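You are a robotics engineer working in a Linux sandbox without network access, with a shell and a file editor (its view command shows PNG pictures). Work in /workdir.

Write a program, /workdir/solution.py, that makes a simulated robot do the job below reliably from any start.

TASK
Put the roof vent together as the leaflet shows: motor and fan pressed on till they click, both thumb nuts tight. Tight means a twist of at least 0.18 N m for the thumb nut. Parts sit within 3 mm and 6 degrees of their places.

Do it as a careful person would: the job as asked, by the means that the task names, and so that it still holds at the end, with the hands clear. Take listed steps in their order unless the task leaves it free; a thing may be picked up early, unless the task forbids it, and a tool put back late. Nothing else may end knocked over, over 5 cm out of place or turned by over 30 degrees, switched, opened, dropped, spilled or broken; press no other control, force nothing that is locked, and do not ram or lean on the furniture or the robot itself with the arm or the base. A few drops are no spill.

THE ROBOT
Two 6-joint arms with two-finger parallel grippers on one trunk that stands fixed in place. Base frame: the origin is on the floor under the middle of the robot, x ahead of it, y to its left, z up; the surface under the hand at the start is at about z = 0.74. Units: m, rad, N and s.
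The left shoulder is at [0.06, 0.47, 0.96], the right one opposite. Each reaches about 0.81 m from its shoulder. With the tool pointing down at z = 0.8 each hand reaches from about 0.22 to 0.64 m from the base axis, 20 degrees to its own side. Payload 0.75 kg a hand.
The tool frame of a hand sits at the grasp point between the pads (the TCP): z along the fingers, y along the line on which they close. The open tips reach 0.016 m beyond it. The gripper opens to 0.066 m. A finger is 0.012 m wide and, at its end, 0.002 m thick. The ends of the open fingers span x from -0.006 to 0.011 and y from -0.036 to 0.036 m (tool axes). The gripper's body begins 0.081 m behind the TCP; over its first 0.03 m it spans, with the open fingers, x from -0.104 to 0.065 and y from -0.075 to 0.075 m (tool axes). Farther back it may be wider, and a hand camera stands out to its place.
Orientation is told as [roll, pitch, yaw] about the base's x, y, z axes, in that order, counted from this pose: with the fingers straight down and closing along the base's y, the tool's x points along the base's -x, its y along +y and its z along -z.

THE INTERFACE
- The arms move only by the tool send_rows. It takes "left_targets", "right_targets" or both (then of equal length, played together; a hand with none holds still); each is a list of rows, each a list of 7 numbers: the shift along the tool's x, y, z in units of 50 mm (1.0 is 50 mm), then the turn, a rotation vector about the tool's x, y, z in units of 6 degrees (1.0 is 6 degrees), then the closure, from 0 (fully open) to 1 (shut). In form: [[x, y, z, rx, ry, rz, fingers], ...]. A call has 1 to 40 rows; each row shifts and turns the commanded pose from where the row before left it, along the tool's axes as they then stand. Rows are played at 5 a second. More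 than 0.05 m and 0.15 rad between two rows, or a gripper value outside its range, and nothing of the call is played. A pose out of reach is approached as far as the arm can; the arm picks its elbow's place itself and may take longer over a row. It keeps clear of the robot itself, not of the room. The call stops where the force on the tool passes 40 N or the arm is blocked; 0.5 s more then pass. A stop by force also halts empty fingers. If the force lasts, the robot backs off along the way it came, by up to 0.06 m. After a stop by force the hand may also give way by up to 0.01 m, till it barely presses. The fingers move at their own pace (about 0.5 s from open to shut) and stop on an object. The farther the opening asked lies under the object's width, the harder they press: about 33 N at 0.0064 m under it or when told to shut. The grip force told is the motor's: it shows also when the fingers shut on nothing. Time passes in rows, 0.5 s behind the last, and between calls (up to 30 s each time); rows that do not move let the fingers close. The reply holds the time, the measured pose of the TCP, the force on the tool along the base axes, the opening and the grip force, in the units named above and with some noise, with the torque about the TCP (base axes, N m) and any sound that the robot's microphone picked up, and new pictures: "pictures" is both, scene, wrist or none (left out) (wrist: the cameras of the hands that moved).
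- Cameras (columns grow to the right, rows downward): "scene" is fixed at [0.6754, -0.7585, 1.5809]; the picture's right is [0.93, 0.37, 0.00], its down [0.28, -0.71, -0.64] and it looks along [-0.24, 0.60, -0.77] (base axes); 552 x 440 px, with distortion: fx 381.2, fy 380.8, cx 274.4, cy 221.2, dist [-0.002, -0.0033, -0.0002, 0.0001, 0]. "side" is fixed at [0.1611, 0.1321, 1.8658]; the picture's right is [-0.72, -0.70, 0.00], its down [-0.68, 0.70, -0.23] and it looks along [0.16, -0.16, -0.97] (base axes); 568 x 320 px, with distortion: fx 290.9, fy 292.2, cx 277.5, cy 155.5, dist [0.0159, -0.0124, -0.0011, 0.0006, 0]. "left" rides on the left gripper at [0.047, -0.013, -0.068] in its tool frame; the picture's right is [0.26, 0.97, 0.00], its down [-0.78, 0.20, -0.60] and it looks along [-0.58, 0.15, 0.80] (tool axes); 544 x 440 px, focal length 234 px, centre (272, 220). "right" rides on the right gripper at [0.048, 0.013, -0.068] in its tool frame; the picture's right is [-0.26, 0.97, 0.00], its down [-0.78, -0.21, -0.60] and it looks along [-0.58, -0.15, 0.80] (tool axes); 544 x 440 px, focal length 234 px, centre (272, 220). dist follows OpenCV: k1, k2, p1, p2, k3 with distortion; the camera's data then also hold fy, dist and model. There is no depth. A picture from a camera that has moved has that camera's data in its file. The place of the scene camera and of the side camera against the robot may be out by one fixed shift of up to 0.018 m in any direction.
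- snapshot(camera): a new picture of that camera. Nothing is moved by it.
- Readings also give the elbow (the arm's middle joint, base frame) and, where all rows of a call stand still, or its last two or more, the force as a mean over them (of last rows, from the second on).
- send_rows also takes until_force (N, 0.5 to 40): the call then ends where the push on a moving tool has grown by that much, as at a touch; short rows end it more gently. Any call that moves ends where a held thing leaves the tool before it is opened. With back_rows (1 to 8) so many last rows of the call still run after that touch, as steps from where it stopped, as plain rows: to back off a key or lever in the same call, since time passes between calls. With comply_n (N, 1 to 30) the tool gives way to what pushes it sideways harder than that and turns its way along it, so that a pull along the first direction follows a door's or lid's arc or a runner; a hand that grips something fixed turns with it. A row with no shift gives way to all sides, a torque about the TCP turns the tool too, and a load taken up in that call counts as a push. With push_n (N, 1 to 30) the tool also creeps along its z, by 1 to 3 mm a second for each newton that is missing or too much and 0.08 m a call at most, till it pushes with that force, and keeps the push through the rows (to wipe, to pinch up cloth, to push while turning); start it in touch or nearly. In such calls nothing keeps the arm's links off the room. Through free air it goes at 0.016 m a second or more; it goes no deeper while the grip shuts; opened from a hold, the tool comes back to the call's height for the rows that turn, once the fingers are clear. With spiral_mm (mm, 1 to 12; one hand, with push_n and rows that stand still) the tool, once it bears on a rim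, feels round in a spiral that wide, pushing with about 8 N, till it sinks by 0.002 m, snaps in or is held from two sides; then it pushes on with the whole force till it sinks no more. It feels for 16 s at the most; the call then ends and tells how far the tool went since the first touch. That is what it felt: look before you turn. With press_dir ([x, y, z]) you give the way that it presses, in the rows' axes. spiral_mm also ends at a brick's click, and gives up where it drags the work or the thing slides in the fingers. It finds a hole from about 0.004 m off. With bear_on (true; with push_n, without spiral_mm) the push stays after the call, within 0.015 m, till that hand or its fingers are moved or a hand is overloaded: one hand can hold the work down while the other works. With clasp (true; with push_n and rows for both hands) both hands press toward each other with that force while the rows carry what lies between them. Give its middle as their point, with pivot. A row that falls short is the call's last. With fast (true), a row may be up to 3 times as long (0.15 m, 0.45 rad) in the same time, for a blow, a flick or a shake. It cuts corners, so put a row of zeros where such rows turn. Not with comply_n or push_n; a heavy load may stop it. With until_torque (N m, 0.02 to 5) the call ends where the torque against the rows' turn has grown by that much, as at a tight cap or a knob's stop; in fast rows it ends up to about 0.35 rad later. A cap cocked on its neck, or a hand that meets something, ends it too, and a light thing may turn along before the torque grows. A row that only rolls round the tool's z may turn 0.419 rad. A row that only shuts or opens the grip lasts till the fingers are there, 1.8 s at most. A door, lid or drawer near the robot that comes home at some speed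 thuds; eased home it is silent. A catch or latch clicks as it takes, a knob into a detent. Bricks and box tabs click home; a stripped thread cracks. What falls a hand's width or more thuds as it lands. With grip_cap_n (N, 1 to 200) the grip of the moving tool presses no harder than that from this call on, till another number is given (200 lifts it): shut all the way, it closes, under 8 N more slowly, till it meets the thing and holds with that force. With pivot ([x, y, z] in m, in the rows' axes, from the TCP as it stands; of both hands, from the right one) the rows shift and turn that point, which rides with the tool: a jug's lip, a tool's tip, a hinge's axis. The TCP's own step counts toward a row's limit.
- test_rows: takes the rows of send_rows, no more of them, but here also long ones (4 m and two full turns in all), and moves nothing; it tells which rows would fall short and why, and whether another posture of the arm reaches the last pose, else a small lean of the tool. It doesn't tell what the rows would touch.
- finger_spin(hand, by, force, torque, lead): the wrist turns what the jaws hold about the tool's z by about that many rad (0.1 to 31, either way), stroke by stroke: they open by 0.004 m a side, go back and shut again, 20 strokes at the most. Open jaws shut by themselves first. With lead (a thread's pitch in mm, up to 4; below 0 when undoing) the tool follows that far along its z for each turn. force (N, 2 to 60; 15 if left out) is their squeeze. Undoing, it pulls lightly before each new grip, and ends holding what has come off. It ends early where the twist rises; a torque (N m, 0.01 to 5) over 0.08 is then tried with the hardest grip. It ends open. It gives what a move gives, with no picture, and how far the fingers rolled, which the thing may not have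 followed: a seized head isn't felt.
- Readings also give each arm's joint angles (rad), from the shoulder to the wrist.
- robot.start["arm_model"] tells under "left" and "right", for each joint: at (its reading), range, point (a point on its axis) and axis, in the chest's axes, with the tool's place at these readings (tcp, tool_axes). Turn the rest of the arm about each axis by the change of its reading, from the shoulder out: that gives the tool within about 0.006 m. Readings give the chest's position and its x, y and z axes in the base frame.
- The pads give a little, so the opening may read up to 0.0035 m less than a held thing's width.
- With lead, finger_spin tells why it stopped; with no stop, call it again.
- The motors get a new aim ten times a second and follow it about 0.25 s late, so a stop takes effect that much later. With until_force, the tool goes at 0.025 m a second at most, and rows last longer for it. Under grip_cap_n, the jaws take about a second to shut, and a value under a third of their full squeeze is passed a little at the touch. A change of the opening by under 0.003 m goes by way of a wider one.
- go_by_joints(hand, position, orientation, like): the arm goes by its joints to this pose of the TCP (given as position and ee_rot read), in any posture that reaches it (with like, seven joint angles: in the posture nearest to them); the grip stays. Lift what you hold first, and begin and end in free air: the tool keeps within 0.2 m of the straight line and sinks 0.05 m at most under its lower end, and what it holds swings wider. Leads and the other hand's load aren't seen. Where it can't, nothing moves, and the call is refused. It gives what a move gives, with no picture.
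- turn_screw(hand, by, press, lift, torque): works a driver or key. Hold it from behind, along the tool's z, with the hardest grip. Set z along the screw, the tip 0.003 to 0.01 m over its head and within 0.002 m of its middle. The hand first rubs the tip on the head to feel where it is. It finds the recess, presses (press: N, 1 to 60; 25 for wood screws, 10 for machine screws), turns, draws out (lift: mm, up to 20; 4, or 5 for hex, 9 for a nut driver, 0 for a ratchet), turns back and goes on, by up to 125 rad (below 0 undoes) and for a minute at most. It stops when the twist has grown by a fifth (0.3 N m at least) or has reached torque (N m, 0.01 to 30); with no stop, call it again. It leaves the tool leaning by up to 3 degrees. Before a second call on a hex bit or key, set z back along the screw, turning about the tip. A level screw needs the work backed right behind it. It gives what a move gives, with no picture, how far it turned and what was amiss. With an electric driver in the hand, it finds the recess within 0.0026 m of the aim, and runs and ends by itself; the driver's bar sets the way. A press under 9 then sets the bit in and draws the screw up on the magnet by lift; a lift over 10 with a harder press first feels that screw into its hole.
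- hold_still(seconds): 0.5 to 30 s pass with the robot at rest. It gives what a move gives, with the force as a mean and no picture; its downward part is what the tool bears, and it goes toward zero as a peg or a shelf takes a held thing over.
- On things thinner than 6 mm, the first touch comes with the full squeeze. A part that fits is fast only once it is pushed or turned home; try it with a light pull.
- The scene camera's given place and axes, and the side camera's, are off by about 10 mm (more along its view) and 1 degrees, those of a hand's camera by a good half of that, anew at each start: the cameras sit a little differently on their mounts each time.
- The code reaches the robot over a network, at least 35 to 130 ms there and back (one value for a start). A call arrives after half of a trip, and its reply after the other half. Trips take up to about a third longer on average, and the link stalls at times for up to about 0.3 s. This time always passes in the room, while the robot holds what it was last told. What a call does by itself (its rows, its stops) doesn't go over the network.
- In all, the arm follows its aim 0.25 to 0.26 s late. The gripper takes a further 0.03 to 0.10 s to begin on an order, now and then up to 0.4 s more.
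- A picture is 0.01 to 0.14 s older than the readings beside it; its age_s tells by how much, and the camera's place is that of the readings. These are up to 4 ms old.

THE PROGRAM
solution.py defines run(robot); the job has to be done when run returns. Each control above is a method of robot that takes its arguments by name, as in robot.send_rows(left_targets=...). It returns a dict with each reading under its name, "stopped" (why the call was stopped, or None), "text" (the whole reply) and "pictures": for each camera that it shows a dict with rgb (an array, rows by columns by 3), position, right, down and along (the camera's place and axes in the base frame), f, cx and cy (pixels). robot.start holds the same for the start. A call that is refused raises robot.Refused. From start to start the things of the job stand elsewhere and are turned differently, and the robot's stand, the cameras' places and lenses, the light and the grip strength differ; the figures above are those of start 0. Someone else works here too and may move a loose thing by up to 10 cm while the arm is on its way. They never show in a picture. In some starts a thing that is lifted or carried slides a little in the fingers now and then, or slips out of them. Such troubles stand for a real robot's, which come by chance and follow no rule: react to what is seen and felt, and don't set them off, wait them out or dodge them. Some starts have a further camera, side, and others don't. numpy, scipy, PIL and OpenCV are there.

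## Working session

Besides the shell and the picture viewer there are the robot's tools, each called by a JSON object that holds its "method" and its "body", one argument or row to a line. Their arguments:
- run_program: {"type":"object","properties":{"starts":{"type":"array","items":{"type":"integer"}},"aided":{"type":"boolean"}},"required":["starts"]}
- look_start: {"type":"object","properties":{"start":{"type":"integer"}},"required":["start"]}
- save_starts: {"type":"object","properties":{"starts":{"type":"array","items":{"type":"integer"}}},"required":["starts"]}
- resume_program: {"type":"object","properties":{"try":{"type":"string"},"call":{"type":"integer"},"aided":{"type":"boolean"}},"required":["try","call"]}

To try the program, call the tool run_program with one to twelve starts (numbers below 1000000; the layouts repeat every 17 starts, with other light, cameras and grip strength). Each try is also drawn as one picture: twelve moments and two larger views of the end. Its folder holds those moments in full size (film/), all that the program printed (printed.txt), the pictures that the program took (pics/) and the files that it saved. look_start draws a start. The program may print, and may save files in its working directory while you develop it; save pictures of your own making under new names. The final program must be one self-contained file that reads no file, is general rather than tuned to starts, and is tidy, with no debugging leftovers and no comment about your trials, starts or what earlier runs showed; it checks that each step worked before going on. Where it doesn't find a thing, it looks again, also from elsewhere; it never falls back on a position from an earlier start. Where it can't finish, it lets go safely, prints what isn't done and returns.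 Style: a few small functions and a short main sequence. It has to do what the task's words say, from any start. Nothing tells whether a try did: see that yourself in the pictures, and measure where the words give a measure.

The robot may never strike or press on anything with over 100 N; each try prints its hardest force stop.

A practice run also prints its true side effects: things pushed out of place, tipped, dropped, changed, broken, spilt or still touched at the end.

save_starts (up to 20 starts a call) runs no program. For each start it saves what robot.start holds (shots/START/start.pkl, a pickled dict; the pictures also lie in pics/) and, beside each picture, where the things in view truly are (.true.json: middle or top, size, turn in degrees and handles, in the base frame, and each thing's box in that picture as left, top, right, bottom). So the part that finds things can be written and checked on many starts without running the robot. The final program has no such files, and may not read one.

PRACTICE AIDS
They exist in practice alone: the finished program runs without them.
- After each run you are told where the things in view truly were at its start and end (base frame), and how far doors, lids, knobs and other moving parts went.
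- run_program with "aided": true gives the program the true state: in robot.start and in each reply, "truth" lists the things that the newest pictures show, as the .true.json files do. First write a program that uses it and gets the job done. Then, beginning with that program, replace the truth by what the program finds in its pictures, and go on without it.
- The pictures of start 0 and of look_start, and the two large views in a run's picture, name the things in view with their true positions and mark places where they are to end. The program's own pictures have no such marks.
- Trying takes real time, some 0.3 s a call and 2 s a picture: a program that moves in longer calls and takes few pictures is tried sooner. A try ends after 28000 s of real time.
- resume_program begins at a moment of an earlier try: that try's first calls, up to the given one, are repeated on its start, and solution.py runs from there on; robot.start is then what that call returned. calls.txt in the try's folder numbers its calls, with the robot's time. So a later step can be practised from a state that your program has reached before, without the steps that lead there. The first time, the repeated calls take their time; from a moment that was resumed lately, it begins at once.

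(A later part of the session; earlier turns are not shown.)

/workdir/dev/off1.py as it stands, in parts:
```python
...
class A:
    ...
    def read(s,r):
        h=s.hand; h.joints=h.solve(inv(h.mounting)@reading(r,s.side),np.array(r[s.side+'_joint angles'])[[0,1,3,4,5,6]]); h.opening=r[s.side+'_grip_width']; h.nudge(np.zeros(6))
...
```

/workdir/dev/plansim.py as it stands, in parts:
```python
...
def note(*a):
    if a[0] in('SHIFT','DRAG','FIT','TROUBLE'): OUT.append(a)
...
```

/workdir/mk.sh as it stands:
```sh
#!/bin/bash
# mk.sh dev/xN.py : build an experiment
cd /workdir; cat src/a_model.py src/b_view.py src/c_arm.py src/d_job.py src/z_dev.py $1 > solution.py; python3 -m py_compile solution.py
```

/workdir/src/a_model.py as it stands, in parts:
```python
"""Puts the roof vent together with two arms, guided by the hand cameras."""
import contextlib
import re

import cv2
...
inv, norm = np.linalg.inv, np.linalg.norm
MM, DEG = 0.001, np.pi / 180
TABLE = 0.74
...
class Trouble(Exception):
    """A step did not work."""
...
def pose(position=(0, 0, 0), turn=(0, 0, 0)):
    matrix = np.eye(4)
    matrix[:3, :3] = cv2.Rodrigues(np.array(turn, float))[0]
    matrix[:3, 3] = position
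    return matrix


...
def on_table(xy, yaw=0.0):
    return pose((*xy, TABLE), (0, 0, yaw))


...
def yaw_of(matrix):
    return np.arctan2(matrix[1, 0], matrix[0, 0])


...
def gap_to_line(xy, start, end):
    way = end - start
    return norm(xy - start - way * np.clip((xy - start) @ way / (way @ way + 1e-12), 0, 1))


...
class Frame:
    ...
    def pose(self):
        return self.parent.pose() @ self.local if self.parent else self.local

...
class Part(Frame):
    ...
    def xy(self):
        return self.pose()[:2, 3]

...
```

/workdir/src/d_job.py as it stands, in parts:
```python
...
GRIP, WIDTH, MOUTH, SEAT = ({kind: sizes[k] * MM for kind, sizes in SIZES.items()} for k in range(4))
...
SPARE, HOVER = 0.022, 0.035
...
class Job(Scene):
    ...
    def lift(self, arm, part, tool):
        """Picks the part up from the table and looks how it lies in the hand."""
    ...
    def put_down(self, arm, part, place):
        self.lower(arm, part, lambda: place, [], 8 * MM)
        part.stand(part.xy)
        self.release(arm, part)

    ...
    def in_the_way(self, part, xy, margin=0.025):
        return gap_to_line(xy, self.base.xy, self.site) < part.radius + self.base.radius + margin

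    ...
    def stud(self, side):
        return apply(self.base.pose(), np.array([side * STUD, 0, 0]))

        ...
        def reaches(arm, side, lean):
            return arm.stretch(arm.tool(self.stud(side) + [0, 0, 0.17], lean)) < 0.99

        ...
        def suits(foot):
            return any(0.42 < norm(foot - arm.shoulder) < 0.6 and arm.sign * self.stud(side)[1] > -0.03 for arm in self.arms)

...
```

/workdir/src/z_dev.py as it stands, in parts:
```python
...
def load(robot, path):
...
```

```bash
cd /workdir; cat src/d_job.py
```

```text
# ---------------------------------------------------------------- finding the parts

# Places on an arm's side of the table that its camera looks at, each with the tool's lean in degrees.
SWEEP = ((0.33, 0.13, 0), (0.5, 0.16, 10), (0.65, 0.15, 25), (0.62, 0.45, 20), (0.36, 0.43, -10))


class Scene:
    """The arms and the parts, and the ways of looking at them."""

    def __init__(self, robot):
        self.robot, self.belief = robot, Belief(6 + len(KINDS))
        self.arms = [Arm(robot, side, self.belief) for side in ('left', 'right')]
        self.parts = [Part(self.belief, kind) for kind in KINDS]
        self.base = self.parts[0]

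    def travel(self, arm, goal):
        """Goes to the goal high enough for the hand and its load to pass over all parts on the way."""
        here, other = arm.hand.pose(), self.arms[arm is self.arms[0]]
        if goal is not arm.rest and norm(other.hand.pose()[:3, 3] - other.rest[:3, 3]) > 0.05:
            self.travel(other, other.rest)
        load = [part for part in self.parts if part.known and part.parent is arm.hand]
        below = max([0.02] + [here[2, 3] - part.pose()[2, 3] for part in load])
        tops = [part.top for part in self.parts if part.known and part not in load
                and gap_to_line(part.xy, here[:2, 3], goal[:2, 3]) < part.radius + 0.14]
        floor, speed = max(tops + [TABLE + 0.02]) + below + 0.025, 0.12 if load else 0.2
        if norm(goal[:2, 3] - here[:2, 3]) > 0.012 or norm(turn_of(inv(here) @ goal)) > 10 * DEG:
            for end in (here, goal):
                if end[2, 3] < floor - 5 * MM:
                    arm.move(up(floor - end[2, 3]) @ end, speed)
        arm.move(goal, speed)

    def view(self, arm):
        arm.hand.loosen([0.02 * DEG + arm.doubt * 0.5 * DEG] * 6)
        arm.camera.loosen(arm.doubt * np.array([MM] * 3 + [0.2 * DEG] * 3))
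        return View(arm.snapshot(), arm.camera, self.parts)

    def look(self, arm, xy, distance, twist=0.0, lean=0.0):
        """A view with that place on the table in the middle of the picture's free half."""
        sight = apply(arm.camera.local, distance * np.array([0, -0.39, 0.92]))
        for lean in lean + np.arange(0, 60, 5) * DEG:
            goal = arm.tool(np.array([*xy, TABLE]), lean, twist=twist) @ pose(-sight)
            if arm.stretch(goal) < 0.98:
                break
        self.travel(arm, goal)
        return self.view(arm)

    def check(self, arm, *things, reach=10):
        """Corrects the belief from a picture of these parts; those that stand have to be near their places."""
        view, sightings = self.view(arm), {}
        for thing in things:
            held = thing.parent is arm.hand
            score, seen = view.search_hand(thing) if held else view.search(thing, thing.pose(), reach, 10 * DEG)
            change = inv(thing.pose()) @ seen
            note('  sight', thing.kind, round(score, 2), (change[:3, 3] / MM).round(1), (turn_of(change) / DEG).round())  # DEV
            if score > 0.48:
                usual = [0.5 * MM] * 3 + [DEG] * 3 if held else [0.5 * MM, 0.5 * MM, 0, 0, 0, 0.3 * DEG]
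                thing.loosen(np.maximum(usual, np.abs(np.r_[change[:3, 3], turn_of(change)])))
                sightings[thing] = seen
            elif not held:
                shot(view, things, 'lost')  # DEV
                raise Lost(thing)
        if sightings:
            view.fit(sightings)
        shot(view, things, 'check')  # DEV

    def candidates(self, view, part):
        """Where the view may show this part standing on the table: (merit, pose)."""
        spots = [spot for spot in view.spots(part)[:5] if spot[2] > 0.35]
        found = [(view.search(part, on_table(spot[:2]), 10), spot[2]) for spot in spots]
        return [(score + 0.2 * colour, seen) for (score, seen), colour in found if score > 0.62]

    def calibrate(self, arm):
        """Learns where the arm and its camera truly are from the fingers and from views of the base."""
        base = self.base
        for xy in [base.xy] * base.known + [(0.5, 0.05), (0.45, 0.2), (0.45, -0.1), (0.35, 0.05), (0.6, 0.05)]:
            view = self.look(arm, xy, 0.38, lean=15 * DEG)
            view.fit({finger: view.match(finger, finger.pose(), 45)[1] for finger in arm.hand.fingers})
            found = self.candidates(view, base)
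            if found:
                break
        else:
            raise Trouble('the base is not to be seen')
        seen = max(found, key=lambda candidate: candidate[0])[1]
        if not base.known:
            base.stand(seen[:2, 3], yaw_of(seen))
        for distance, twist, lean in ((0.33, 0, 10), (0.27, 45, 10), (0.27, -40, 20), (0.24, 10, 0), (0.3, 80, 30)):
            view = self.look(arm, seen[:2, 3], distance, twist * DEG * arm.sign, lean * DEG)
            score, seen = view.search(base, placed(base.pose(), seen[:3, 3]), 40, 15 * DEG)
            note('  calibrate', round(score, 2), ((inv(base.pose()) @ seen)[:2, 3] / MM).round(1))  # DEV
            if score > 0.6:
                view.fit({base: seen, **{f: view.match(f, f.pose(), 3)[1] for f in arm.hand.fingers}})
                arm.doubt *= 0.3
            seen = base.pose()

    def room(self, xy, part):
        """The gap that the part would have to its neighbours at that place."""
        return min([1] + [norm(other.xy - xy) - other.radius - part.radius
                          for other in self.parts if other.known and other is not part])

    def is_free(self, xy, part):
        """Whether no other part on the table takes up that place."""
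        return all(norm(other.xy - xy) > max(0.85 * (other.radius + part.radius), 0.024)
                   for other in self.parts if other.known and other.parent is None and other is not part)

    def survey(self, missing, near=None):
        """Looks for these parts: round a place, if one is given, then all over the table."""
        looks = [(arm, (x, y * arm.sign), 0, lean) for arm in self.arms[::-1] for x, y, lean in SWEEP]
        if near is not None:
            looks = [(self.arms[int(near[1] < 0)], near, twist, 10) for twist in (0, 50, -50)] + looks
        found = []
        for count, (arm, xy, twist, lean) in enumerate(looks, 1):
            view = self.look(arm, xy, 0.33 if near is xy else 0.36, twist * DEG, lean * DEG)
            for part in {part.kind: part for part in missing if not part.known}.values():
                found += [(*candidate, part.kind) for candidate in self.candidates(view, part)]
            needed = 0 if count == len(looks) else 0.82 if near is not None else np.inf
            for merit, seen, kind in sorted(found, key=lambda candidate: -candidate[0]):
                part = next((part for part in missing if part.kind == kind and not part.known), None)
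                if part and merit > needed and self.is_free(seen[:2, 3], part):
                    part.stand(seen[:2, 3], part.yaw + wrapped(yaw_of(seen) - part.yaw, PERIOD.get(kind, DEG)))
                    note('  found', kind, round(merit, 2), part.xy.round(3), round(part.yaw / DEG))  # DEV
            if all(part.known for part in missing):
                return
        raise Trouble('not to be seen: ' + ', '.join(part.kind for part in missing if not part.known))

    def find(self, part):
        part.known = False
        self.survey([part], part.xy)


# ---------------------------------------------------------------- the job

SITE = np.array([0.335, 0.0])
# For each part (mm): how high above its underside it is gripped and how wide it is there;
# how high above the table it meets its post or stud, and how high it comes to rest.
SIZES = {'base': (45, 18.4, 0, 0), 'screen': (13.5, 32.8, 34.5, 9), 'motor': (17, 35, 35, 27), 'fan': (20, 20.4, 68, 57.5),
         'spacer': (26, 18, 109, 50), 'dome': (39, 27.2, 97, 80), 'nut': (11, 26.3, 109, 101)}
GRIP, WIDTH, MOUTH, SEAT = ({kind: sizes[k] * MM for kind, sizes in SIZES.items()} for k in range(4))
# The hand as boxes in the tool frame: x from and to, half width, z from and to (mm). The first two open with it.
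BOXES = np.array([[-8, 13, 10, -5, 17], [-25, 28, 30, -81, -5], [25, 72, 40, -111, -52], [-104, 65, 75, -200, -81]])
SPARE, HOVER = 0.022, 0.035
TIGHT, STROKE = 0.27, 2.75


class Job(Scene):
    """The handling of the parts."""

    def clearance(self, goal, part, xy):
        """The gap between the open hand at that pose and all but the part, or pillar, that it grips at xy."""
        rims = [apply(other.pose(), circle(radius, 8 + int(radius / (2 * MM))) + [x, 0, top])
                for other in self.parts if other.known for x, _, radius, _, top, _ in other.bulk
                if (other is self.base or other is not part)
                and not (radius < 0.02 and norm(apply(other.pose(), np.array([x, 0, 0]))[:2] - xy) < 5 * MM)]
        points = np.vstack(rims)
        x, y, z = apply(inv(goal), points[points[:, 2] > apply(goal, PAD)[2] - 7 * MM]).T
        boxes = BOXES * MM + np.outer([1, 1, 0, 0], [0, 0, (WIDTH[part.kind] + SPARE) / 2, 0, 0])
        return min(norm(np.maximum([np.maximum(x0 - x, x - x1), abs(y) - half, np.maximum(z0 - z, z - z1)], 0),
                        axis=0).min(initial=1) for x0, x1, half, z0, z1 in boxes)

    def grasps(self, arm, part, foot, lean, hover=HOVER):
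        """The poses of the tool for holding the part with its underside at foot, those with most room first."""
        point = foot + [0, 0, GRIP[part.kind] + 4 * MM * abs(np.sin(lean))]
        goals = [arm.tool(point, lean, swing) @ pose(-PAD) for swing in sorted(np.arange(-90, 91, 15) * DEG, key=abs)]
        goals = [goal for goal in goals if max(arm.stretch(goal), arm.stretch(up(hover) @ goal)) <= 1]
        gaps = [min(self.clearance(goal, part, foot[:2]), 12 * MM) for goal in goals]
        return [goals[k] for k in np.argsort(np.negative(gaps), kind='stable') if gaps[k] > 3 * MM]

    def plan(self, part, start, ends, hover=HOVER, most=44, turn=None):
        """An arm that can hold the part at the start and at one of the ends with one lean, as little as may be.

        With turn, the part is to be turned by that much or half a turn more. Returns the arm, its poses and the end."""
        for lean in sorted(np.arange(-20, most + 1, 4) * DEG, key=lambda lean: abs(lean - DEG)):
            for arm in sorted(self.arms, key=lambda arm: norm(start + ends[0] - 2 * arm.shoulder)):
                firsts = self.grasps(arm, part, start, lean)
                for end in ends if firsts else ():
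                    for last in self.grasps(arm, part, end, lean, hover):
                        suited = [first for first in firsts
                                  if turn is None or abs(wrapped(yaw_of(last @ inv(first)) - turn, np.pi)) < 8 * DEG]
                        while suited and not arm.can_take(suited[0]):
                            firsts = [first for first in firsts if first is not suited[0]]
                            suited.pop(0)
                        if suited and arm.can_take(last):
                            return arm, suited[0], last, end
        return None

    def descend(self, arm, goal, point, things, depth=0.0):
        """Lowers that point of the tool in short steps, guided by pictures, to the goal and as much deeper.

        Returns how far below the goal it was when it got there or met something."""
        looks, pushes, heard = [0.04, 0.022, 0.011], [], len(arm.sounds)
        for _ in range(70):
            height = (apply(arm.hand.pose(), point) - apply(goal(), point))[2]
            pushes.append(arm.push)
            note('   down', ((apply(goal(), point) - apply(arm.hand.pose(), point)) / MM).round(1), (turn_of(goal() @ inv(arm.hand.pose())) / DEG).round(1), arm.reply[arm.side + '_force'])  # DEV
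            if height + depth < 1.5 * MM or arm.push > np.median(pushes[:9]) + 5.5 or arm.sounds[heard:]:
                break
            if looks and height < looks[0]:
                looks.pop(0)
                self.check(arm, *things)
            arm.steer(goal(), point, min(3 * MM, height + depth))
        return -height

    def pick(self, arm, part, tool, foot=np.zeros(3)):
        """Grips the part, or the pillar at that place of it, with the tool turned as in that pose."""
        def goal():
            return placed(tool, apply(part.pose(), foot) + offset)

        offset = tool[:3, 3] - apply(part.pose(), foot)
        arm.closure = 1 - (WIDTH[part.kind] + SPARE) / 0.066
        self.travel(arm, up(0.06) @ goal())
        self.check(arm, part, reach=25)
        arm.move(up(HOVER) @ goal())
        self.descend(arm, goal, PAD, [part])
        self.check(arm, part)
        miss = apply(inv(arm.hand.pose()) @ goal(), PAD) - PAD
        if (np.abs(miss) > [3.5 * MM, 6 * MM, 4.5 * MM]).any():
            raise Trouble('the hand did not get round the ' + part.kind)
        arm.grip(0)
        note('  width', arm.hand.opening, 'miss', (miss / MM).round(1))  # DEV
        if abs(arm.hand.opening - WIDTH[part.kind]) > 2.5 * MM:
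            raise Trouble('the hand missed the ' + part.kind)

    def lift(self, arm, part, tool):
        """Picks the part up from the table and looks how it lies in the hand."""
        self.pick(arm, part, tool)
        self.origin = part.pose()
        part.attach(arm.hand, [1 * MM] * 3 + [2 * DEG] * 3)
        self.check(arm, part)
        arm.rise(0.035)
        note('  held', (part.local[:3, 3] / MM).round(1), (part.local[:2, 2] / DEG).round(1))  # DEV

    def release(self, arm, part):
        arm.play([up(4 * MM) @ arm.aim])
        arm.grip(WIDTH[part.kind] + SPARE)
        arm.rise(0.045)

    def lower(self, arm, part, target, others, depth):
        """Brings the held part over its target and lowers it; returns how deep it got."""
        def goal():
            return target() @ inv(part.local)

        self.travel(arm, up(HOVER + 0.015) @ goal())
        self.check(arm, part, *others)
        arm.move(up(HOVER) @ goal())
        return self.descend(arm, goal, part.local[:3, 3], [part, *others], depth)

    def put_down(self, arm, part, place):
        self.lower(arm, part, lambda: place, [], 8 * MM)
        part.stand(part.xy)
        self.release(arm, part)

    def attempt(self, step, part, *args):
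        """Does a step with a part; after trouble it lets go, finds the part anew and tries again."""
        for tries_left in range(5, -1, -1):
            try:
                return step(part, *args)
            except Trouble as trouble:
                note('TROUBLE', step.__name__, part.kind, trouble); print('trouble at', len(LOG), step.__name__, part.kind, str(trouble)[:70])  # DEV
                self.let_go()
                if not tries_left:
                    raise
                lost = trouble.part if isinstance(trouble, Lost) else part
                self.find(lost.parent or lost)

    def let_go(self):
        """Puts back what is held, opens the hands and takes them up, clear of the parts."""
        for arm in self.arms:
            for part in [part for part in self.parts if part.known and part.parent is arm.hand]:
                with contextlib.suppress(Trouble):
                    if arm.hand.opening > WIDTH[part.kind] / 2:
                        self.put_down(arm, part, self.origin)
                part.stand(part.xy)
            if arm.closure == 1:
                arm.grip(arm.hand.opening + SPARE)
            with contextlib.suppress(Trouble):
                if arm.hand.pose()[2, 3] < TABLE + 0.2:
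                    arm.rise(0.06)

    # ---- making room

    def in_the_way(self, part, xy, margin=0.025):
        return gap_to_line(xy, self.base.xy, self.site) < part.radius + self.base.radius + margin

    def shift(self, part, suits=lambda foot: True):
        """Moves the part to a free place near the arms and out of the base's way."""
        spots = [np.array([x, y]) for x in np.arange(0.29, 0.5, 0.02) for y in np.arange(-0.44, 0.45, 0.02)]
        spots = [xy for xy in spots if xy[0] - part.radius > 0.265 and self.room(xy, part) > 0.03
                 and not self.in_the_way(part, xy, 0.07) and suits(np.r_[xy, TABLE])]
        spots.sort(key=lambda xy: norm(xy - part.xy) + xy[0] - 5 * min(self.room(xy, part), 0.06))
        plan = spots and self.plan(part, part.pose()[:3, 3], [np.r_[xy, TABLE] for xy in spots[:30]])
        if not plan:
            raise Trouble('there is no way to move the ' + part.kind)
        arm, first, last, end = plan
        note('SHIFT', part.kind, part.xy.round(3), end[:2].round(2), arm.side, 'lean', round(np.arcsin(-first[2, 0]) / DEG))  # DEV
        self.lift(arm, part, first)
        self.put_down(arm, part, on_table(end[:2], yaw_of(last @ part.local)))

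    def stud(self, side):
        return apply(self.base.pose(), np.array([side * STUD, 0, 0]))

    def base_is_handy(self):
        """Whether both arms reach the middle of the base, and one of them each stud, from above."""
        def reaches(arm, side, lean):
            return arm.stretch(arm.tool(self.stud(side) + [0, 0, 0.17], lean)) < 0.99

        return (all(reaches(arm, 0, 6 * DEG) for arm in self.arms)
                and all(any(reaches(arm, side, 0) for arm in self.arms) for side in (-1, 1)))

    def drag(self, base):
        """Slides the pillar that is farther from its place at the site some way toward it."""
        left = 1 if np.sin(base.yaw) > 0 else -1
        ways = {side: np.r_[SITE + [0, STUD * side * left], TABLE] - self.stud(side) for side in (-1, 1)}
        for side in sorted(ways, key=lambda side: -norm(ways[side])):
            way = ways[side] * min(1, 0.1 / norm(ways[side]))
            plan = self.plan(base, self.stud(side), [self.stud(side) + way], hover=0)
            if plan:
                break
        else:
            raise Trouble('there is no way to move the base')
        arm, first, *_ = plan
        note('DRAG', arm.side, side, base.xy.round(3), round(base.yaw / DEG), way.round(3), 'lean', round(np.arcsin(-first[2, 0]) / DEG))  # DEV
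        self.pick(arm, base, first, np.array([side * STUD, 0, 0]))
        here = arm.hand.pose()
        swing = arm.heading(here[:3, 3] + way) - arm.heading(here[:3, 3])
        arm.move(placed(pose(turn=(0, 0, swing)) @ here, here[:3, 3] + way), 0.05)
        arm.play([arm.aim] * 4)
        arm.grip(WIDTH['base'] + SPARE)
        arm.rise(0.09)
        self.find(base)

    def bring_base(self):
        """Clears a way for the base and slides it, by one pillar and the other, to where both arms reach it."""
        for _ in range(12):
            self.site = self.base.xy if self.base_is_handy() else SITE
            for part in sorted(self.parts[1:], key=lambda part: -norm(part.xy - self.base.xy)):
                if part.known and self.in_the_way(part, part.xy):
                    self.attempt(self.shift, part)
            if self.base_is_handy():
                return
            self.attempt(self.drag, self.base)
        raise Trouble('the base would not come within reach')

    # ---- putting together

    def plan_fit(self, part, side):
        """Like plan, for the way to the part's seat; if there is none, the part is first moved to a better place."""
        def suits(foot):
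            return any(0.42 < norm(foot - arm.shoulder) < 0.6 and arm.sign * self.stud(side)[1] > -0.03 for arm in self.arms)

        mouth, seat = MOUTH[part.kind], SEAT[part.kind]
        for _ in range(3):
            plan = self.plan(part, part.pose()[:3, 3], [self.stud(side) + [0, 0, seat]], mouth - seat + HOVER, 24,
                             self.base.yaw - part.yaw if part.kind == 'dome' else None)
            if plan:
                return plan
            self.shift(part, suits if _ else lambda foot: norm(foot[:2] - self.base.xy) < 0.3 + part.radius)
        raise Trouble('the %s cannot be brought to its place' % part.kind)

    def fit(self, part, side=0):
        """Puts the part on the post, or on the stud of that side, and presses it home if it is to click."""
        base, kind = self.base, part.kind
        mouth, seat = MOUTH[kind], SEAT[kind]
        arm, first, last, _ = self.plan_fit(part, side)
        local = inv(first) @ part.pose()
        yaw = yaw_of(inv(base.pose()) @ last @ local)
        yaw -= wrapped(yaw, np.pi) * (kind == 'dome')
        note('FIT', kind, side, arm.side, 'lean', round(np.arcsin(-first[2, 0]) / DEG))  # DEV
        self.travel(arm, base.pose() @ pose((side * STUD, 0, mouth + 0.02), (0, 0, yaw)) @ inv(local))
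        self.check(arm, base, reach=25)
        self.lift(arm, part, first)
        arm.sounds.clear()
        for count in range(10):
            aside = 0.6 * MM * np.sqrt(count) * np.array([np.cos(2.4 * count), np.sin(2.4 * count)])
            place = pose((side * STUD + aside[0], aside[1], mouth), (0, 0, yaw))
            depth = self.lower(arm, part, lambda: base.pose() @ place, [base] * (kind != 'dome'), mouth - seat + 4 * MM)
            note('  depth', round(depth / MM, 1), 'of', round((mouth - seat) / MM), [t for t in true_of(self.robot, kind) if t[0][2] > .755], true_of(self.robot, 'base'))  # DEV
            if 'snap' in arm.sounds or depth > 0.5 * min(mouth - seat, 0.025):
                break
            arm.rise(0.03)
        else:
            raise Trouble('the %s would not go on' % kind)
        part.reset(base, pose((side * STUD, 0, seat), (0, 0, yaw_of(inv(base.pose()) @ part.pose()))),
                   [MM] * 3 + [0.5 * DEG] * 3)
        if kind in ('motor', 'fan'):
            self.click(arm, part)
        self.release(arm, part)
        if kind != 'nut':
            base.absorb(part, side * STUD, seat)

    def click(self, arm, part):
        """Presses the held part, harder each time, until it clicks."""
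        for force in range(4, 33, 4):
            if arm.sounds[-1:] == ['snap']:
                return
            arm.press(force)
        raise Trouble('the %s did not click' % part.kind)

    def tighten(self, nut):
        """Runs the nut down stroke by stroke until it holds against the twist asked, also from a fresh grip."""
        arm = min(self.arms, key=lambda arm: norm(nut.pose()[:3, 3] - arm.shoulder))
        free, held = [], 0
        for _ in range(16):
            tool = arm.tool(nut.pose()[:3, 3] + [0, 0, GRIP['nut']])
            tool = tool @ pose(turn=(0, 0, -STROKE - arm.spin * arm.joints_for(tool)[5])) @ pose(-PAD)
            nut.loosen([0, 0, MM, 0, 0, 0])
            self.pick(arm, nut, tool)
            held = held + 1 if self.stroke(arm, free) else 0
            note('  stroke', held, round(np.median(free), 3), (nut.local[:3, 3] / MM).round(1), true_of(self.robot, 'nut'), true_of(self.robot, 'base'))  # DEV
            self.release(arm, nut)
            self.check(arm, self.base, reach=25)
            if held == 2:
                return
        raise Trouble('a nut did not get tight')

    def stroke(self, arm, free):
        """Turns the held nut as far as the wrist goes; tells whether it got tight. free collects the idle twist."""
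        careful = strained = 0
        while arm.spin * arm.hand.joints[5] < STROKE - 0.1 and abs(arm.hand.opening - WIDTH['nut']) < 2.5 * MM:
            if careful:
                arm.roll(3 * DEG, 0.06)
                careful -= 1
            elif arm.roll(min(0.7, STROKE - arm.spin * arm.hand.joints[5]), 0.07, until_torque=0.15):
                free.append(arm.twist)
            else:
                careful = 8
            note('   roll', round(arm.hand.joints[5] / DEG), round(arm.twist, 2), arm.hand.opening, arm.reply[arm.side + '_force'])  # DEV
            if free and arm.twist > np.median(free) + 0.1:
                careful, strained = 4, strained + 1
            if free and arm.twist > np.median(free) + TIGHT or strained > 14:
                return True
        return False


def assemble(job):
    for arm in job.arms:
        arm.jump(arm.rest)
    for arm in job.arms:
        job.calibrate(arm)
    job.survey(job.parts[1:])
    save(job, 'survey')  # DEV
    job.bring_base()
    save(job, 'base')  # DEV
    build(job)


def build(job, done=0):
    base, dome, screen, motor, fan, *small = job.parts
    left = 1 if np.sin(base.yaw) > 0 else -1
    spacers, nuts = ([(part, side) for part, side in zip(sorted(pair, key=lambda part: -part.xy[1]), (left, -left))]
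                     for pair in (small[:2], small[2:]))
    steps = [(job.fit, screen), (job.fit, motor), (job.fit, fan), *[(job.fit, *s) for s in spacers], (job.fit, dome),
             *[(job.fit, *n) for n in nuts], *[(job.tighten, n[0]) for n in nuts]]
    for k, step in list(enumerate(steps))[done:]:
        job.attempt(*step)
        save(job, 'step%d' % (k + 1))  # DEV
    for arm in job.arms:
        job.travel(arm, arm.rest)
```

```bash
cd /workdir; cat src/z_dev.py dev/full.py dev/plansim.py dev/sum.sh dev/scores.py dev/mont.py; nproc
```

```text
# ---- development harness (not part of the final program)
import pickle, time, re
np.set_printoptions(suppress=True, linewidth=170)
LOG = []
NOTES = open('notes.txt', 'w')
def note(*a): print('#%d' % (len(LOG) - 1), *a, file=NOTES, flush=True)
class Logged:
    def __init__(s, robot): s._r = robot; s.start = robot.start; s.Refused = robot.Refused; s.keep('start', {}, robot.start); s.truth = robot.start.get('truth')
    def keep(s, name, kw, r):
        r = dict(r); r['pictures'] = {k: dict(p, rgb=cv2.imencode('.png', np.asarray(p['rgb']))[1]) for k, p in r.get('pictures', {}).items()}
        LOG.append((name, kw, r))
    def __getattr__(s, name):
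        def call(**kw):
            r = getattr(s._r, name)(**kw); s.keep(name, kw, r)
            if r.get('truth'): s.truth = r['truth']
            ex = [l for l in r['text'].split('\n') if l and not re.match(r'(left|right)[_ ](pos|ee|force|mean|ft|grip|finger|elbow|joint)|stops so far|chest|time|pic|truth|taken', l)]
            if ex: note(name, ' | '.join(ex)[:600])
            return r
        return call
def shot(view, things, tag):
    k = len(LOG) - 1; p = list(LOG[k][2]['pictures'].values())[0]; im = cv2.imdecode(p['rgb'], 1)[..., ::-1] if p['rgb'].ndim < 3 else p['rgb'][..., ::-1]
    im = cv2.resize(np.uint8(255 * (im / 255.) ** .7), None, fx=2, fy=2, interpolation=cv2.INTER_CUBIC)
    for t in things:
        for u, v in (view.outline(t, t.pose())[1] + .5) * 2 - .5: cv2.circle(im, (int(u * 16), int(v * 16)), 14, (0, 0, 255), -1, cv2.LINE_AA, 4)
    cv2.imwrite('o%03d_%s_%s.jpg' % (k, tag, things[0].kind), im)
def true_of(robot, name): return [(t['centre'], t['yaw'], t['tilt'], t['foot_top_z'][0]) for t in robot.truth or [] if t['name'].endswith(name)]
def run(robot):
    import traceback
    try: main(Logged(robot))
    except Exception: note(traceback.format_exc()); print(traceback.format_exc()[-300:])
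    finally: pickle.dump(LOG, open('log.pkl', 'wb'))

def save(job, name):
    fr = job.belief.frames; idx = lambda f: None if f is None else fr.index(f)
    st = dict(call=len(LOG) - 1, cov=job.belief.cov.copy(), frames=[dict({k: v for k, v in vars(f).items() if k not in ('belief', 'fingers', 'parent')}, parent=idx(f.parent)) for f in fr],
              arms=[{k: v for k, v in vars(a).items() if k in ('aim', 'closure', 'doubt', 'adrift', 'sounds')} for a in job.arms], start=job.start0, site=getattr(job, 'site', None))
    pickle.dump(st, open('state_%s.pkl' % name, 'wb')); note('SAVED', name)
def load(robot, path):
    st = pickle.load(open(path, 'rb')); now = robot.start; robot.start = st['start']; job = new_job(robot); fr = job.belief.frames
    job.belief.cov = st['cov']; job.site = st['site']
    for f, d in zip(fr, st['frames']):
        for k, v in d.items():
            setattr(f, k, v)
        f.parent = None if d['parent'] is None else fr[d['parent']]
    for a, d in zip(job.arms, st['arms']): vars(a).update(d); a.note(now)
    return job
def new_job(robot):
    job = Job(robot); job.start0 = robot.start; return job
def main(robot): assemble(new_job(robot)); print("DONE")
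import sys, pickle, time, os
os.chdir('/tmp'); src=''.join(open('/workdir/src/'+f).read() for f in ('a_model.py','b_view.py','c_arm.py','d_job.py'))
LOG=[]; OUT=[]
def note(*a):
    if a[0] in('SHIFT','DRAG','FIT','TROUBLE'): OUT.append(a)
def true_of(*a): return 0
def save(*a): pass
exec(src)
lay=pickle.load(open('/workdir/dev/layouts.pkl','rb'))
class R:
    def test_rows(s,**k): return dict(text='')
_ct=Arm.can_take
def ct(s,g):
    b=apply(g,np.array([0,0,-.1])); return _ct(s,g) and (g[2,3]>.83 or b[0]>(.24 if abs(g[0,0])<.9 else .228)+.008)
Arm.can_take=ct
class Sim(Job):
    def travel(s,*a): pass
    def check(s,arm,*t,**k): return list(t)
    def find(s,p): pass
    def let_go(s): pass
    def release(s,arm,p): arm.hand.local=inv(arm.hand.parent.pose())@arm.rest; arm.hand.joints=arm.hand.solve(arm.hand.local,arm.hand.zero)
    def click(s,*a): pass
    def tighten(s,nut):
        arm=min(s.arms,key=lambda arm:norm(nut.pose()[:3,3]-arm.shoulder)); OUT.append(('T',round(arm.stretch(arm.tool(nut.pose()[:3,3]+[0,0,.05])),2)))
    def pick(s,arm,part,tool,foot=None):
        s.foot=foot; arm.hand.local=inv(arm.hand.parent.pose())@tool; arm.hand.joints=arm.joints_for(tool); arm.grip=arm.play=arm.rise=lambda *a:None
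        def move(goal,speed):
            way=goal[:3,3]-tool[:3,3]; b=s.base; p=apply(b.pose(),foot)[:2]; c=b.xy.copy(); d=way[:2]/50
            for _ in range(50):
                u=(p-c)/norm(p-c); tail=p-u*.17; p=p+d; u=(p-tail)/norm(p-tail); c=p-u*STUD
                g=s.room(c,b)
                if g<0.004: OUT.append(('BUMP',round(g*1e3))); 
            u=u*np.sign(foot[0]); b.stand(c,np.arctan2(u[1],u[0]))
        arm.move=move
    def lift(s,arm,part,tool): s.pick(arm,part,tool); part.reset(arm.hand,inv(tool)@part.pose(),[1]*6)
    def lower(s,arm,part,target,things,depth): arm.hand.local=inv(arm.hand.parent.pose())@target()@inv(part.local); arm.hand.joints=arm.joints_for(arm.hand.pose()); return 1
for i in map(int,sys.argv[1:]) if sys.argv[1:] else range(17):
    r=R(); r.start=pickle.load(open(f'/workdir/shots/{i}/start.pkl','rb')); job=Sim(r); OUT.clear(); t=time.time()
    for n,c,y in lay[i]:
        k=n.split()[-1]; p=next((p for p in job.parts if p.kind==k and not p.known),None)
        if p: p.stand(np.array(c),y*DEG)
    try: job.bring_base(); OUT.append(('@',job.base.xy.round(2),round(job.base.yaw/DEG))); build(job)
    except Trouble as e: OUT.append(('FAIL',e))
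    def f(a):
        if a[0]=='SHIFT': return 'S:%s>%d,%d%s%d'%(a[1][:3],a[3][0]*100+.5,round(a[3][1]*100),a[4][0],a[6])
        if a[0]=='DRAG': return 'D%s%d'%(a[1][0],a[7])
        if a[0]=='FIT': return '%s%s%d'%(a[1][:2],a[3][0].upper(),a[5])
        return ''.join(map(str,a))
    o=[f(a) for a in OUT]; o=[x for k,x in enumerate(o) if not(x.startswith('BUMP') and o[k+1].startswith('BUMP'))]
    print(i,' '.join(o),'%.0fs'%(time.time()-t))
#!/bin/bash
# sum.sh RUN : key lines
grep -E 'SHIFT|DRAG|FIT|TROUBLE|depth|stroke|heard|found' runs/$1/notes.txt | sed -E 's/, / /g; s/\[\(//g; s/\)\]//g; s/send_rows //' | cut -c1-${2:-150}
import sys,re,glob,collections,numpy as np
S=collections.defaultdict(list)
for d in sorted(glob.glob('runs/%s_*'%sys.argv[1])):
    ctx='';held=''
    for l in open(d+'/notes.txt'):
        w=l.split()
        if len(w)<2: continue
        if w[1] in('FIT','SHIFT','DRAG'): ctx=w[1][0]+(w[2][:3] if w[1]!='DRAG' else ''); held=''
        if w[1]=='width': held='H'
        if w[1]=='depth': held='H'
        if w[1]=='stroke': ctx='T';held=''
        if w[1]=='sight': S[(w[2],held,ctx if w[2]=='base' else '')].append(float(w[3]))
for k in sorted(S): print(*k,len(S[k]),np.percentile(S[k],[0,5,25,50,90]).round(2))
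import sys, cv2, numpy as np
def mont(ims, out, cols=3, scale=1.0, labels=None):
    ims=[cv2.imread(i) if isinstance(i,str) else i for i in ims]
    if scale!=1: ims=[cv2.resize(i,None,fx=scale,fy=scale,interpolation=cv2.INTER_AREA if scale<1 else cv2.INTER_CUBIC) for i in ims]
    H=max(i.shape[0] for i in ims); W=max(i.shape[1] for i in ims)
    cs=[]
    for k,i in enumerate(ims):
        c=np.zeros((H,W,3),np.uint8); c[:i.shape[0],:i.shape[1]]=i
        if labels: cv2.putText(c,str(labels[k]),(4,16),0,0.5,(0,255,255),1)
        cs.append(c)
    while len(cs)%cols: cs.append(np.zeros((H,W,3),np.uint8))
    cv2.imwrite(out,np.vstack([np.hstack(cs[i:i+cols]) for i in range(0,len(cs),cols)]))
if __name__=='__main__':
    out,cols,scale=sys.argv[1],int(sys.argv[2]),float(sys.argv[3]); f=sys.argv[4:]
    mont(f,out,cols,scale,[x.split('/')[-1][:-4] for x in f])
2
```

```bash
cd /workdir; sed -i 's/^def true_of(\*a): return 0/def true_of(*a): return []/' dev/plansim.py; time python3 dev/plansim.py
```

```text
0 S:nut>29,18l0 Dl8 Dr4 Dl0 @[0.36 0.  ]-74 scL0 moL0 faL0 spR20 spR0 doR0 nuL0 nuR0 T0.85 T0.9 1s
1 S:mot>29,-20r0 S:spa>29,18l0 S:spa>29,-30r0 Dl20 Dr8 S:scr>41,24l0 Dl0 @[0.37 0.01]-64 scL0 moR0 faL0 spL0 spR0 doR16 nuR16 nuR0 T0.85 T0.94 1s
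2 S:nut>29,-18r0 S:mot>29,20l0 Dl0 S:nut>39,-18r12 Dr8 Dl0 @[0.35 0.  ]103 scL0 moL0 faL0 S:spa>49,-12r36 spR20 spR0 doR0 nuR16 nuR0 T0.85 T0.89 1s
3 S:nut>29,-20r0 S:spa>29,20l0 Dr0 Dl0 @[ 0.35 -0.01]-89 scL0 moL4 faL0 spL0 spR0 doR0 nuR16 nuR0 T0.87 T0.86 1s
4 S:spa>29,18l0 S:nut>43,-18r0 Dl8 Dr8 Dl0 @[0.37 0.01]-68 scL0 moL0 faL0 spL0 spR0 doR24 nuR16 nuR0 T0.85 T0.93 1s
5 S:mot>29,26l0 S:nut>35,-22r0 Dl40 Dl16 Dl0 @[0.34 0.  ]-86 scL0 moL0 faL0 spL0 spR0 doR0 nuR16 nuR0 T0.85 T0.86 1s
6 S:nut>29,20l0 S:nut>33,28l0 Dl0 Dr12 Dl0 @[0.36 0.  ]-71 scL0 moL0 faL0 spR20 spR24 doR4 nuL0 nuL20 T0.85 T0.91 1s
7 S:spa>29,24l0 Dr0 @[ 0.37 -0.01]66 scL0 moL0 faL0 spL0 spL24 doR0 nuR24 nuR0 T0.93 T0.85 1s
trouble at 0 fit screen there is no way to move the screen
trouble at 0 fit screen there is no way to move the screen
trouble at 0 fit screen there is no way to move the screen
trouble at 0 fit screen there is no way to move the screen
trouble at 0 fit screen there is no way to move the screen
trouble at 0 fit screen there is no way to move the screen
8 S:spa>29,22l0 S:mot>29,32l0 Dr44 Dr16 @[ 0.37 -0.02]142 TROUBLEfitscreenthere is no way to move the screen TROUBLEfitscreenthere is no way to move the screen TROUBLEfitscreenthere is no way to move the screen TROUBLEfitscreenthere is no way to move the screen TROUBLEfitscreenthere is no way to move the screen TROUBLEfitscreenthere is no way to move the screen FAILthere is no way to move the screen 1s
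9 S:mot>29,-20r0 S:spa>29,18l0 Dl8 Dr0 @[ 0.37 -0.01]-113 scL0 moR0 faL0 spL0 spR0 doR0 nuR24 nuR0 T0.93 T0.85 1s
trouble at 0 fit screen there is no way to move the screen
trouble at 0 fit screen there is no way to move the screen
trouble at 0 fit screen there is no way to move the screen
trouble at 0 fit screen there is no way to move the screen
trouble at 0 fit screen there is no way to move the screen
trouble at 0 fit screen there is no way to move the screen
10 S:spa>29,18l0 Dr20 @[ 0.35 -0.02]157 TROUBLEfitscreenthere is no way to move the screen TROUBLEfitscreenthere is no way to move the screen TROUBLEfitscreenthere is no way to move the screen TROUBLEfitscreenthere is no way to move the screen TROUBLEfitscreenthere is no way to move the screen TROUBLEfitscreenthere is no way to move the screen FAILthere is no way to move the screen 1s
11 S:spa>29,-18r0 S:nut>39,-18r0 S:mot>29,20l0 Dl40 Dl16 Dl0 @[0.31 0.01]59 S:scr>49,16l12 scL0 moL0 faL0 spR20 spR0 doR0 nuR20 nuR0 T0.87 T0.83 1s
12 S:nut>29,-18r0 S:dom>39,-44r12 S:nut>29,22l0 S:spa>31,28l0 Dl12 Dl0 S:nut>29,44l12 Dl4 Dr0 @[ 0.34 -0.  ]85 scL0 moL0 faL0 spL0 spR0 doR0 nuL0 nuR0 T0.86 T0.85 1s
13 S:mot>29,20l0 S:spa>29,-18r0 S:spa>37,18l0 S:nut>29,40l0 Dr36 Dl24 Dl0 @[0.33 0.  ]-93 scL0 moL0 faL0 spL0 spR0 doR0 nuL0 nuR0 T0.85 T0.84 1s
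trouble at 0 fit nut there is no way to move the nut
trouble at 0 fit nut there is no way to move the nut
trouble at 0 fit nut there is no way to move the nut
trouble at 0 fit nut there is no way to move the nut
trouble at 0 fit nut there is no way to move the nut
trouble at 0 fit nut there is no way to move the nut
14 S:mot>29,-20r0 S:nut>29,18l0 Dl0 Dr4 @[0.37 0.01]-93 scL0 moR0 faL0 spL0 spR0 doR8 nuL0 TROUBLEfitnutthere is no way to move the nut TROUBLEfitnutthere is no way to move the nut TROUBLEfitnutthere is no way to move the nut TROUBLEfitnutthere is no way to move the nut TROUBLEfitnutthere is no way to move the nut TROUBLEfitnutthere is no way to move the nut FAILthere is no way to move the nut 40s
15 S:spa>29,-22r0 Dl0 @[0.38 0.  ]111 scL0 moL0 faL0 spL0 spR0 doR8 nuR20 nuR0 T0.87 T0.94 0s
16 S:mot>29,20l0 S:nut>29,-18r0 S:spa>29,-28r0 Dl16 Dr4 Dl0 @[0.36 0.01]-69 scL0 moL0 faL0 spR20 spR0 doR16 nuR16 nuR0 T0.85 T0.92 1s
real	0m51.799s
user	0m51.713s
sys	0m0.126s
```

```bash
cd /workdir; python3 - <<'E'
import pickle,numpy as np
lay=pickle.load(open('dev/layouts.pkl','rb'))
for i in range(17):
    print(i,' '.join('%s(%.0f,%.0f)'%(n.split()[-1][:3],c[0]*100,c[1]*100)+('%d'%y if n.split()[-1] in('base','dome') else '') for n,c,y in lay[i]))
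E
```

```text
0 fan(34,30) mot(37,17) scr(50,26) spa(30,-41) spa(35,-15) nut(30,-16) nut(31,2) bas(50,1)-100 dom(49,-40)-122
1 fan(58,41) mot(30,-2) scr(44,18) spa(37,8) spa(39,-2) nut(37,-46) nut(44,-22) bas(54,-3)-95 dom(66,-33)-177
2 fan(34,41) mot(27,9) scr(50,32) spa(34,-25) spa(64,-8) nut(34,-9) nut(51,-7) bas(47,9)84 dom(54,-27)6
3 fan(36,30) mot(34,15) scr(53,16) spa(30,2) spa(32,-26) nut(30,-13) nut(55,-20) bas(45,-5)-89 dom(53,-39)-170
4 fan(60,42) mot(41,36) scr(60,28) spa(30,2) spa(33,-31) nut(34,-21) nut(37,-3) bas(52,2)-100 dom(68,-28)119
5 fan(38,36) mot(34,3) scr(44,19) spa(29,-29) spa(30,16) nut(32,-15) nut(36,-9) bas(52,-2)-165 dom(46,-36)1
6 fan(49,52) mot(29,39) scr(49,33) spa(54,-5) spa(58,-6) nut(30,7) nut(35,8) bas(48,10)-90 dom(48,-28)-175
7 fan(30,37) mot(32,18) scr(46,28) spa(28,4) spa(55,2) nut(22,-21) nut(32,-41) bas(41,-0)93 dom(42,-25)97
8 fan(42,25) mot(37,13) scr(60,17) spa(30,14) spa(32,8) nut(43,-18) nut(44,-30) bas(55,-2)174 dom(50,-47)-79
9 fan(40,25) mot(28,1) scr(56,25) spa(31,-5) spa(44,-17) nut(33,-31) nut(36,-25) bas(47,0)-115 dom(56,-35)-29
10 fan(35,32) mot(45,19) scr(62,28) lea(75,-8) spa(28,5) spa(42,-23) nut(28,-15) nut(33,-23) bas(44,-2)174 dom(39,-39)10
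11 fan(38,26) mot(39,4) scr(66,32) spa(30,-29) spa(38,-5) nut(42,-49) nut(44,-8) bas(57,7)12 dom(56,-26)112
12 fan(37,37) mot(49,36) scr(61,39) spa(36,-27) spa(38,11) nut(31,4) nut(33,-3) bas(52,18)-178 dom(54,-9)-167
13 fan(37,29) mot(30,12) scr(55,22) spa(28,-11) spa(38,8) nut(30,-25) nut(38,2) bas(53,-4)-176 dom(55,-36)135
14 fan(36,46) mot(29,-10) scr(48,30) spa(32,-26) spa(40,20) nut(22,10) nut(33,-1) bas(47,5)-93 dom(46,-24)-80
15 fan(33,34) mot(38,18) scr(56,31) spa(29,-7) spa(44,14) nut(27,-13) nut(32,-35) bas(44,-1)79 dom(46,-31)-177
16 fan(55,43) mot(32,2) scr(52,20) spa(35,-23) spa(36,-3) nut(37,-12) nut(40,-18) bas(52,-3)-94 dom(66,-31)154
```

```bash
cd /workdir; python3 - <<'E'
import re
s=open('src/d_job.py').read()
old=s[s.index("    def in_the_way(self"):s.index("    def stud(self, side):")]
new='''    def off_the_way(self, part, xy):
        """The gap that the part would have at that place to the base on its way to the site."""
        return gap_to_line(xy, self.base.xy, self.site) - part.radius - self.base.radius

    def plan_shift(self, part, suits=lambda foot: True):
        """Like plan, for the way to a free place that suits, near the arms and out of the base's way."""
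        def room(xy):
            return min(self.room(xy, part), self.off_the_way(part, xy) - 0.02, 2 * (xy[0] - part.radius - 0.25), 0.06)

        spots = [np.array([x, y]) for x in np.arange(0.29, 0.56, 0.02) for y in np.arange(-0.56, 0.57, 0.02)]
        spots = sorted((xy for xy in spots if room(xy) > 0.02), key=lambda xy: norm(xy - part.xy) + xy[0] - 5 * room(xy))
        ends = list(itertools.islice(filter(suits, (np.r_[xy, TABLE] for xy in spots)), 30))
        return ends and self.plan(part, part.pose()[:3, 3], ends)

    def shift(self, part, plan=None):
        """Moves the part to a better place on the table."""
        plan = plan or self.plan_shift(part)
        if not plan:
            raise Trouble('there is no way to move the ' + part.kind)
        arm, first, last, end = plan
        note('SHIFT', part.kind, part.xy.round(3), end[:2].round(2), arm.side, 'lean', round(np.arcsin(-first[2, 0]) / DEG))  # DEV
        self.lift(arm, part, first)
        self.put_down(arm, part, on_table(end[:2], yaw_of(last @ part.local)))

'''
s=s.replace(old,new)
s=s.replace("if part.known and self.in_the_way(part, part.xy):","if part.known and (self.off_the_way(part, part.xy) < 0.025 or part.xy[0] < 0.26):")
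old=s[s.index("        def suits(foot):\n            return any(0.42"):s.index("        raise Trouble('the %s cannot be brought")]
new='''        def way_from(foot, most=8, turn=None):
            return self.plan(part, foot, [self.stud(side) + [0, 0, seat]], MOUTH[part.kind] - seat + HOVER, most, turn)

        seat = SEAT[part.kind]
        for _ in range(3):
            plan = way_from(part.pose()[:3, 3], 24, self.base.yaw - part.yaw if part.kind == 'dome' else None)
            if plan:
                return plan
            self.shift(part, self.plan_shift(part, way_from))
'''
s=s.replace(old,new)
open('src/d_job.py','w').write(s)
s=open('src/a_model.py').read()
s=s.replace("import contextlib\n","import contextlib\nimport itertools\n")
open('src/a_model.py','w').write(s)
E
time python3 dev/plansim.py | grep -v '^trouble' | cut -c1-260
```

```text
0 S:nut>29,18l0 Dl8 Dr4 Dl0 @[0.36 0.  ]-74 scL0 moL0 faL0 spR20 spR0 doR0 nuL0 nuR0 T0.85 T0.9 1s
1 S:mot>31,-20r0 S:spa>29,20l0 S:spa>29,-30r0 Dl20 Dr8 S:scr>41,24l0 Dl0 @[0.37 0.01]-64 scL0 moR0 faL0 spL0 spR0 doR16 nuR16 nuR0 T0.85 T0.94 1s
2 S:nut>29,-18r0 S:mot>31,22l0 Dl0 S:nut>39,-18r12 Dr8 Dl0 @[0.35 0.  ]103 scL0 moL0 faL0 S:spa>29,18r36 spL0 spR0 doR0 nuR16 nuR0 T0.85 T0.89 4s
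3 S:nut>29,-18r0 S:spa>29,20l0 Dr0 Dl0 @[ 0.35 -0.01]-89 scL0 moL4 faL0 spL0 spR0 doR0 nuR16 nuR0 T0.87 T0.86 1s
4 S:spa>29,18l0 S:nut>29,-16r0 Dl8 Dr8 Dl0 @[0.37 0.01]-68 scL0 moL0 faL0 spL0 spR0 doR24 nuR16 nuR0 T0.85 T0.93 1s
5 S:mot>31,24l0 S:nut>35,-22r0 Dl40 Dl16 Dl0 @[0.34 0.  ]-86 scL0 moL0 faL0 spL0 spR0 doR0 nuR16 nuR0 T0.85 T0.86 1s
6 S:nut>29,20l0 S:nut>33,28l0 Dl0 Dr12 Dl0 @[0.36 0.  ]-71 scL0 moL0 faL0 spR20 spR24 doR4 nuL0 nuL20 T0.85 T0.91 1s
7 S:nut>29,-18r-8 S:spa>29,24l0 Dr0 @[ 0.37 -0.01]66 scL0 moL0 faL0 spL0 spL24 doR0 nuR24 nuR0 T0.93 T0.85 2s
8 S:spa>29,22l0 S:mot>31,32l0 Dr44 Dr16 @[ 0.37 -0.02]142 S:scr>55,14l12 scL4 moL0 faL4 spL0 S:spa>29,-20r28 spR0 doR0 nuR0 nuR0 T0.89 T0.97 18s
9 S:mot>29,18l0 S:spa>29,-18r0 Dl8 Dr0 @[ 0.37 -0.01]-113 scL0 moL0 faL0 spR24 spR0 doR0 nuR24 nuR0 T0.93 T0.85 1s
10 S:spa>29,18l0 Dr20 @[ 0.35 -0.02]157 S:scr>55,28l4 scL0 moL0 faL4 spL0 spR0 doR0 nuR8 nuR0 T0.9 T0.98 1s
11 S:spa>29,-20r0 S:nut>39,-20r0 S:mot>29,18l0 Dl40 Dl16 Dl0 @[0.31 0.01]59 S:scr>55,32l12 scL0 moL0 faL0 spR20 spR0 doR0 nuR20 nuR0 T0.87 T0.83 2s
12 S:nut>31,-20r0 S:dom>53,-22r12 S:nut>29,22l0 S:spa>35,26l0 Dl12 S:spa>29,30l0 Dl0 S:nut>31,26l12 Dl4 Dr0 @[ 0.34 -0.  ]85 scL0 moL0 faL0 spL0 spR0 doR0 nuL0 nuR0 T0.86 T0.85 1s
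13 S:mot>29,18l0 S:spa>29,-18r0 S:spa>37,18l0 S:nut>45,16l0 Dr36 Dl24 Dl0 @[0.33 0.  ]-93 scL0 moL0 faL0 spL0 spR0 doR0 nuL0 nuR0 T0.85 T0.84 1s
14 S:nut>29,18l8 S:mot>29,-18r0 S:nut>29,26l0 Dl0 Dr4 @[0.37 0.01]-93 scL0 moR0 faL0 spL0 spR0 doR8 nuL0 nuL20 T0.88 T0.9 2s
15 S:spa>29,-22r0 Dl0 @[0.38 0.  ]111 scL0 moL0 faL0 spL0 spR0 doR8 nuR20 nuR0 T0.87 T0.94 0s
16 S:mot>31,20l0 S:nut>29,-18r0 S:spa>29,-28r0 Dl16 Dr4 Dl0 @[0.36 0.01]-69 scL0 moL0 faL0 spR20 spR0 doR16 nuR16 nuR0 T0.85 T0.92 1s
real	0m36.070s
user	0m36.028s
sys	0m0.111s
```

```bash
cd /workdir; python3 - <<'E'
s=open('src/d_job.py').read()
s=s.replace('''        """Whether both arms reach the middle of the base, and one of them each stud, from above."""''','''        """Whether the base stands crosswise, with its middle in reach of both arms and each stud in reach of one."""''')
s=s.replace("        return (all(reaches(arm, 0, 6 * DEG) for arm in self.arms)\n","        return (abs(np.cos(self.base.yaw)) < 0.6 and all(reaches(arm, 0, 6 * DEG) for arm in self.arms)\n")
open('src/d_job.py','w').write(s)
E
python3 dev/plansim.py 8 10 | grep -v '^trouble' | cut -c1-260; ./mk.sh dev/full.py
```

```text
8 S:spa>29,22l0 S:mot>31,32l0 Dr44 Dr16 Dr0 @[ 0.3  -0.01]113 S:scr>55,14l12 scL4 moL0 faL0 spL0 spL20 doR0 nuR8 nuR0 T0.81 T0.85 2s
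10 S:spa>29,18l0 Dr20 Dr0 S:nut>29,-18r0 Dl-4 @[ 0.33 -0.  ]98 scL4 moL0 faL0 spL0 spR0 doR0 nuR16 nuR0 T0.84 T0.85 1s
```

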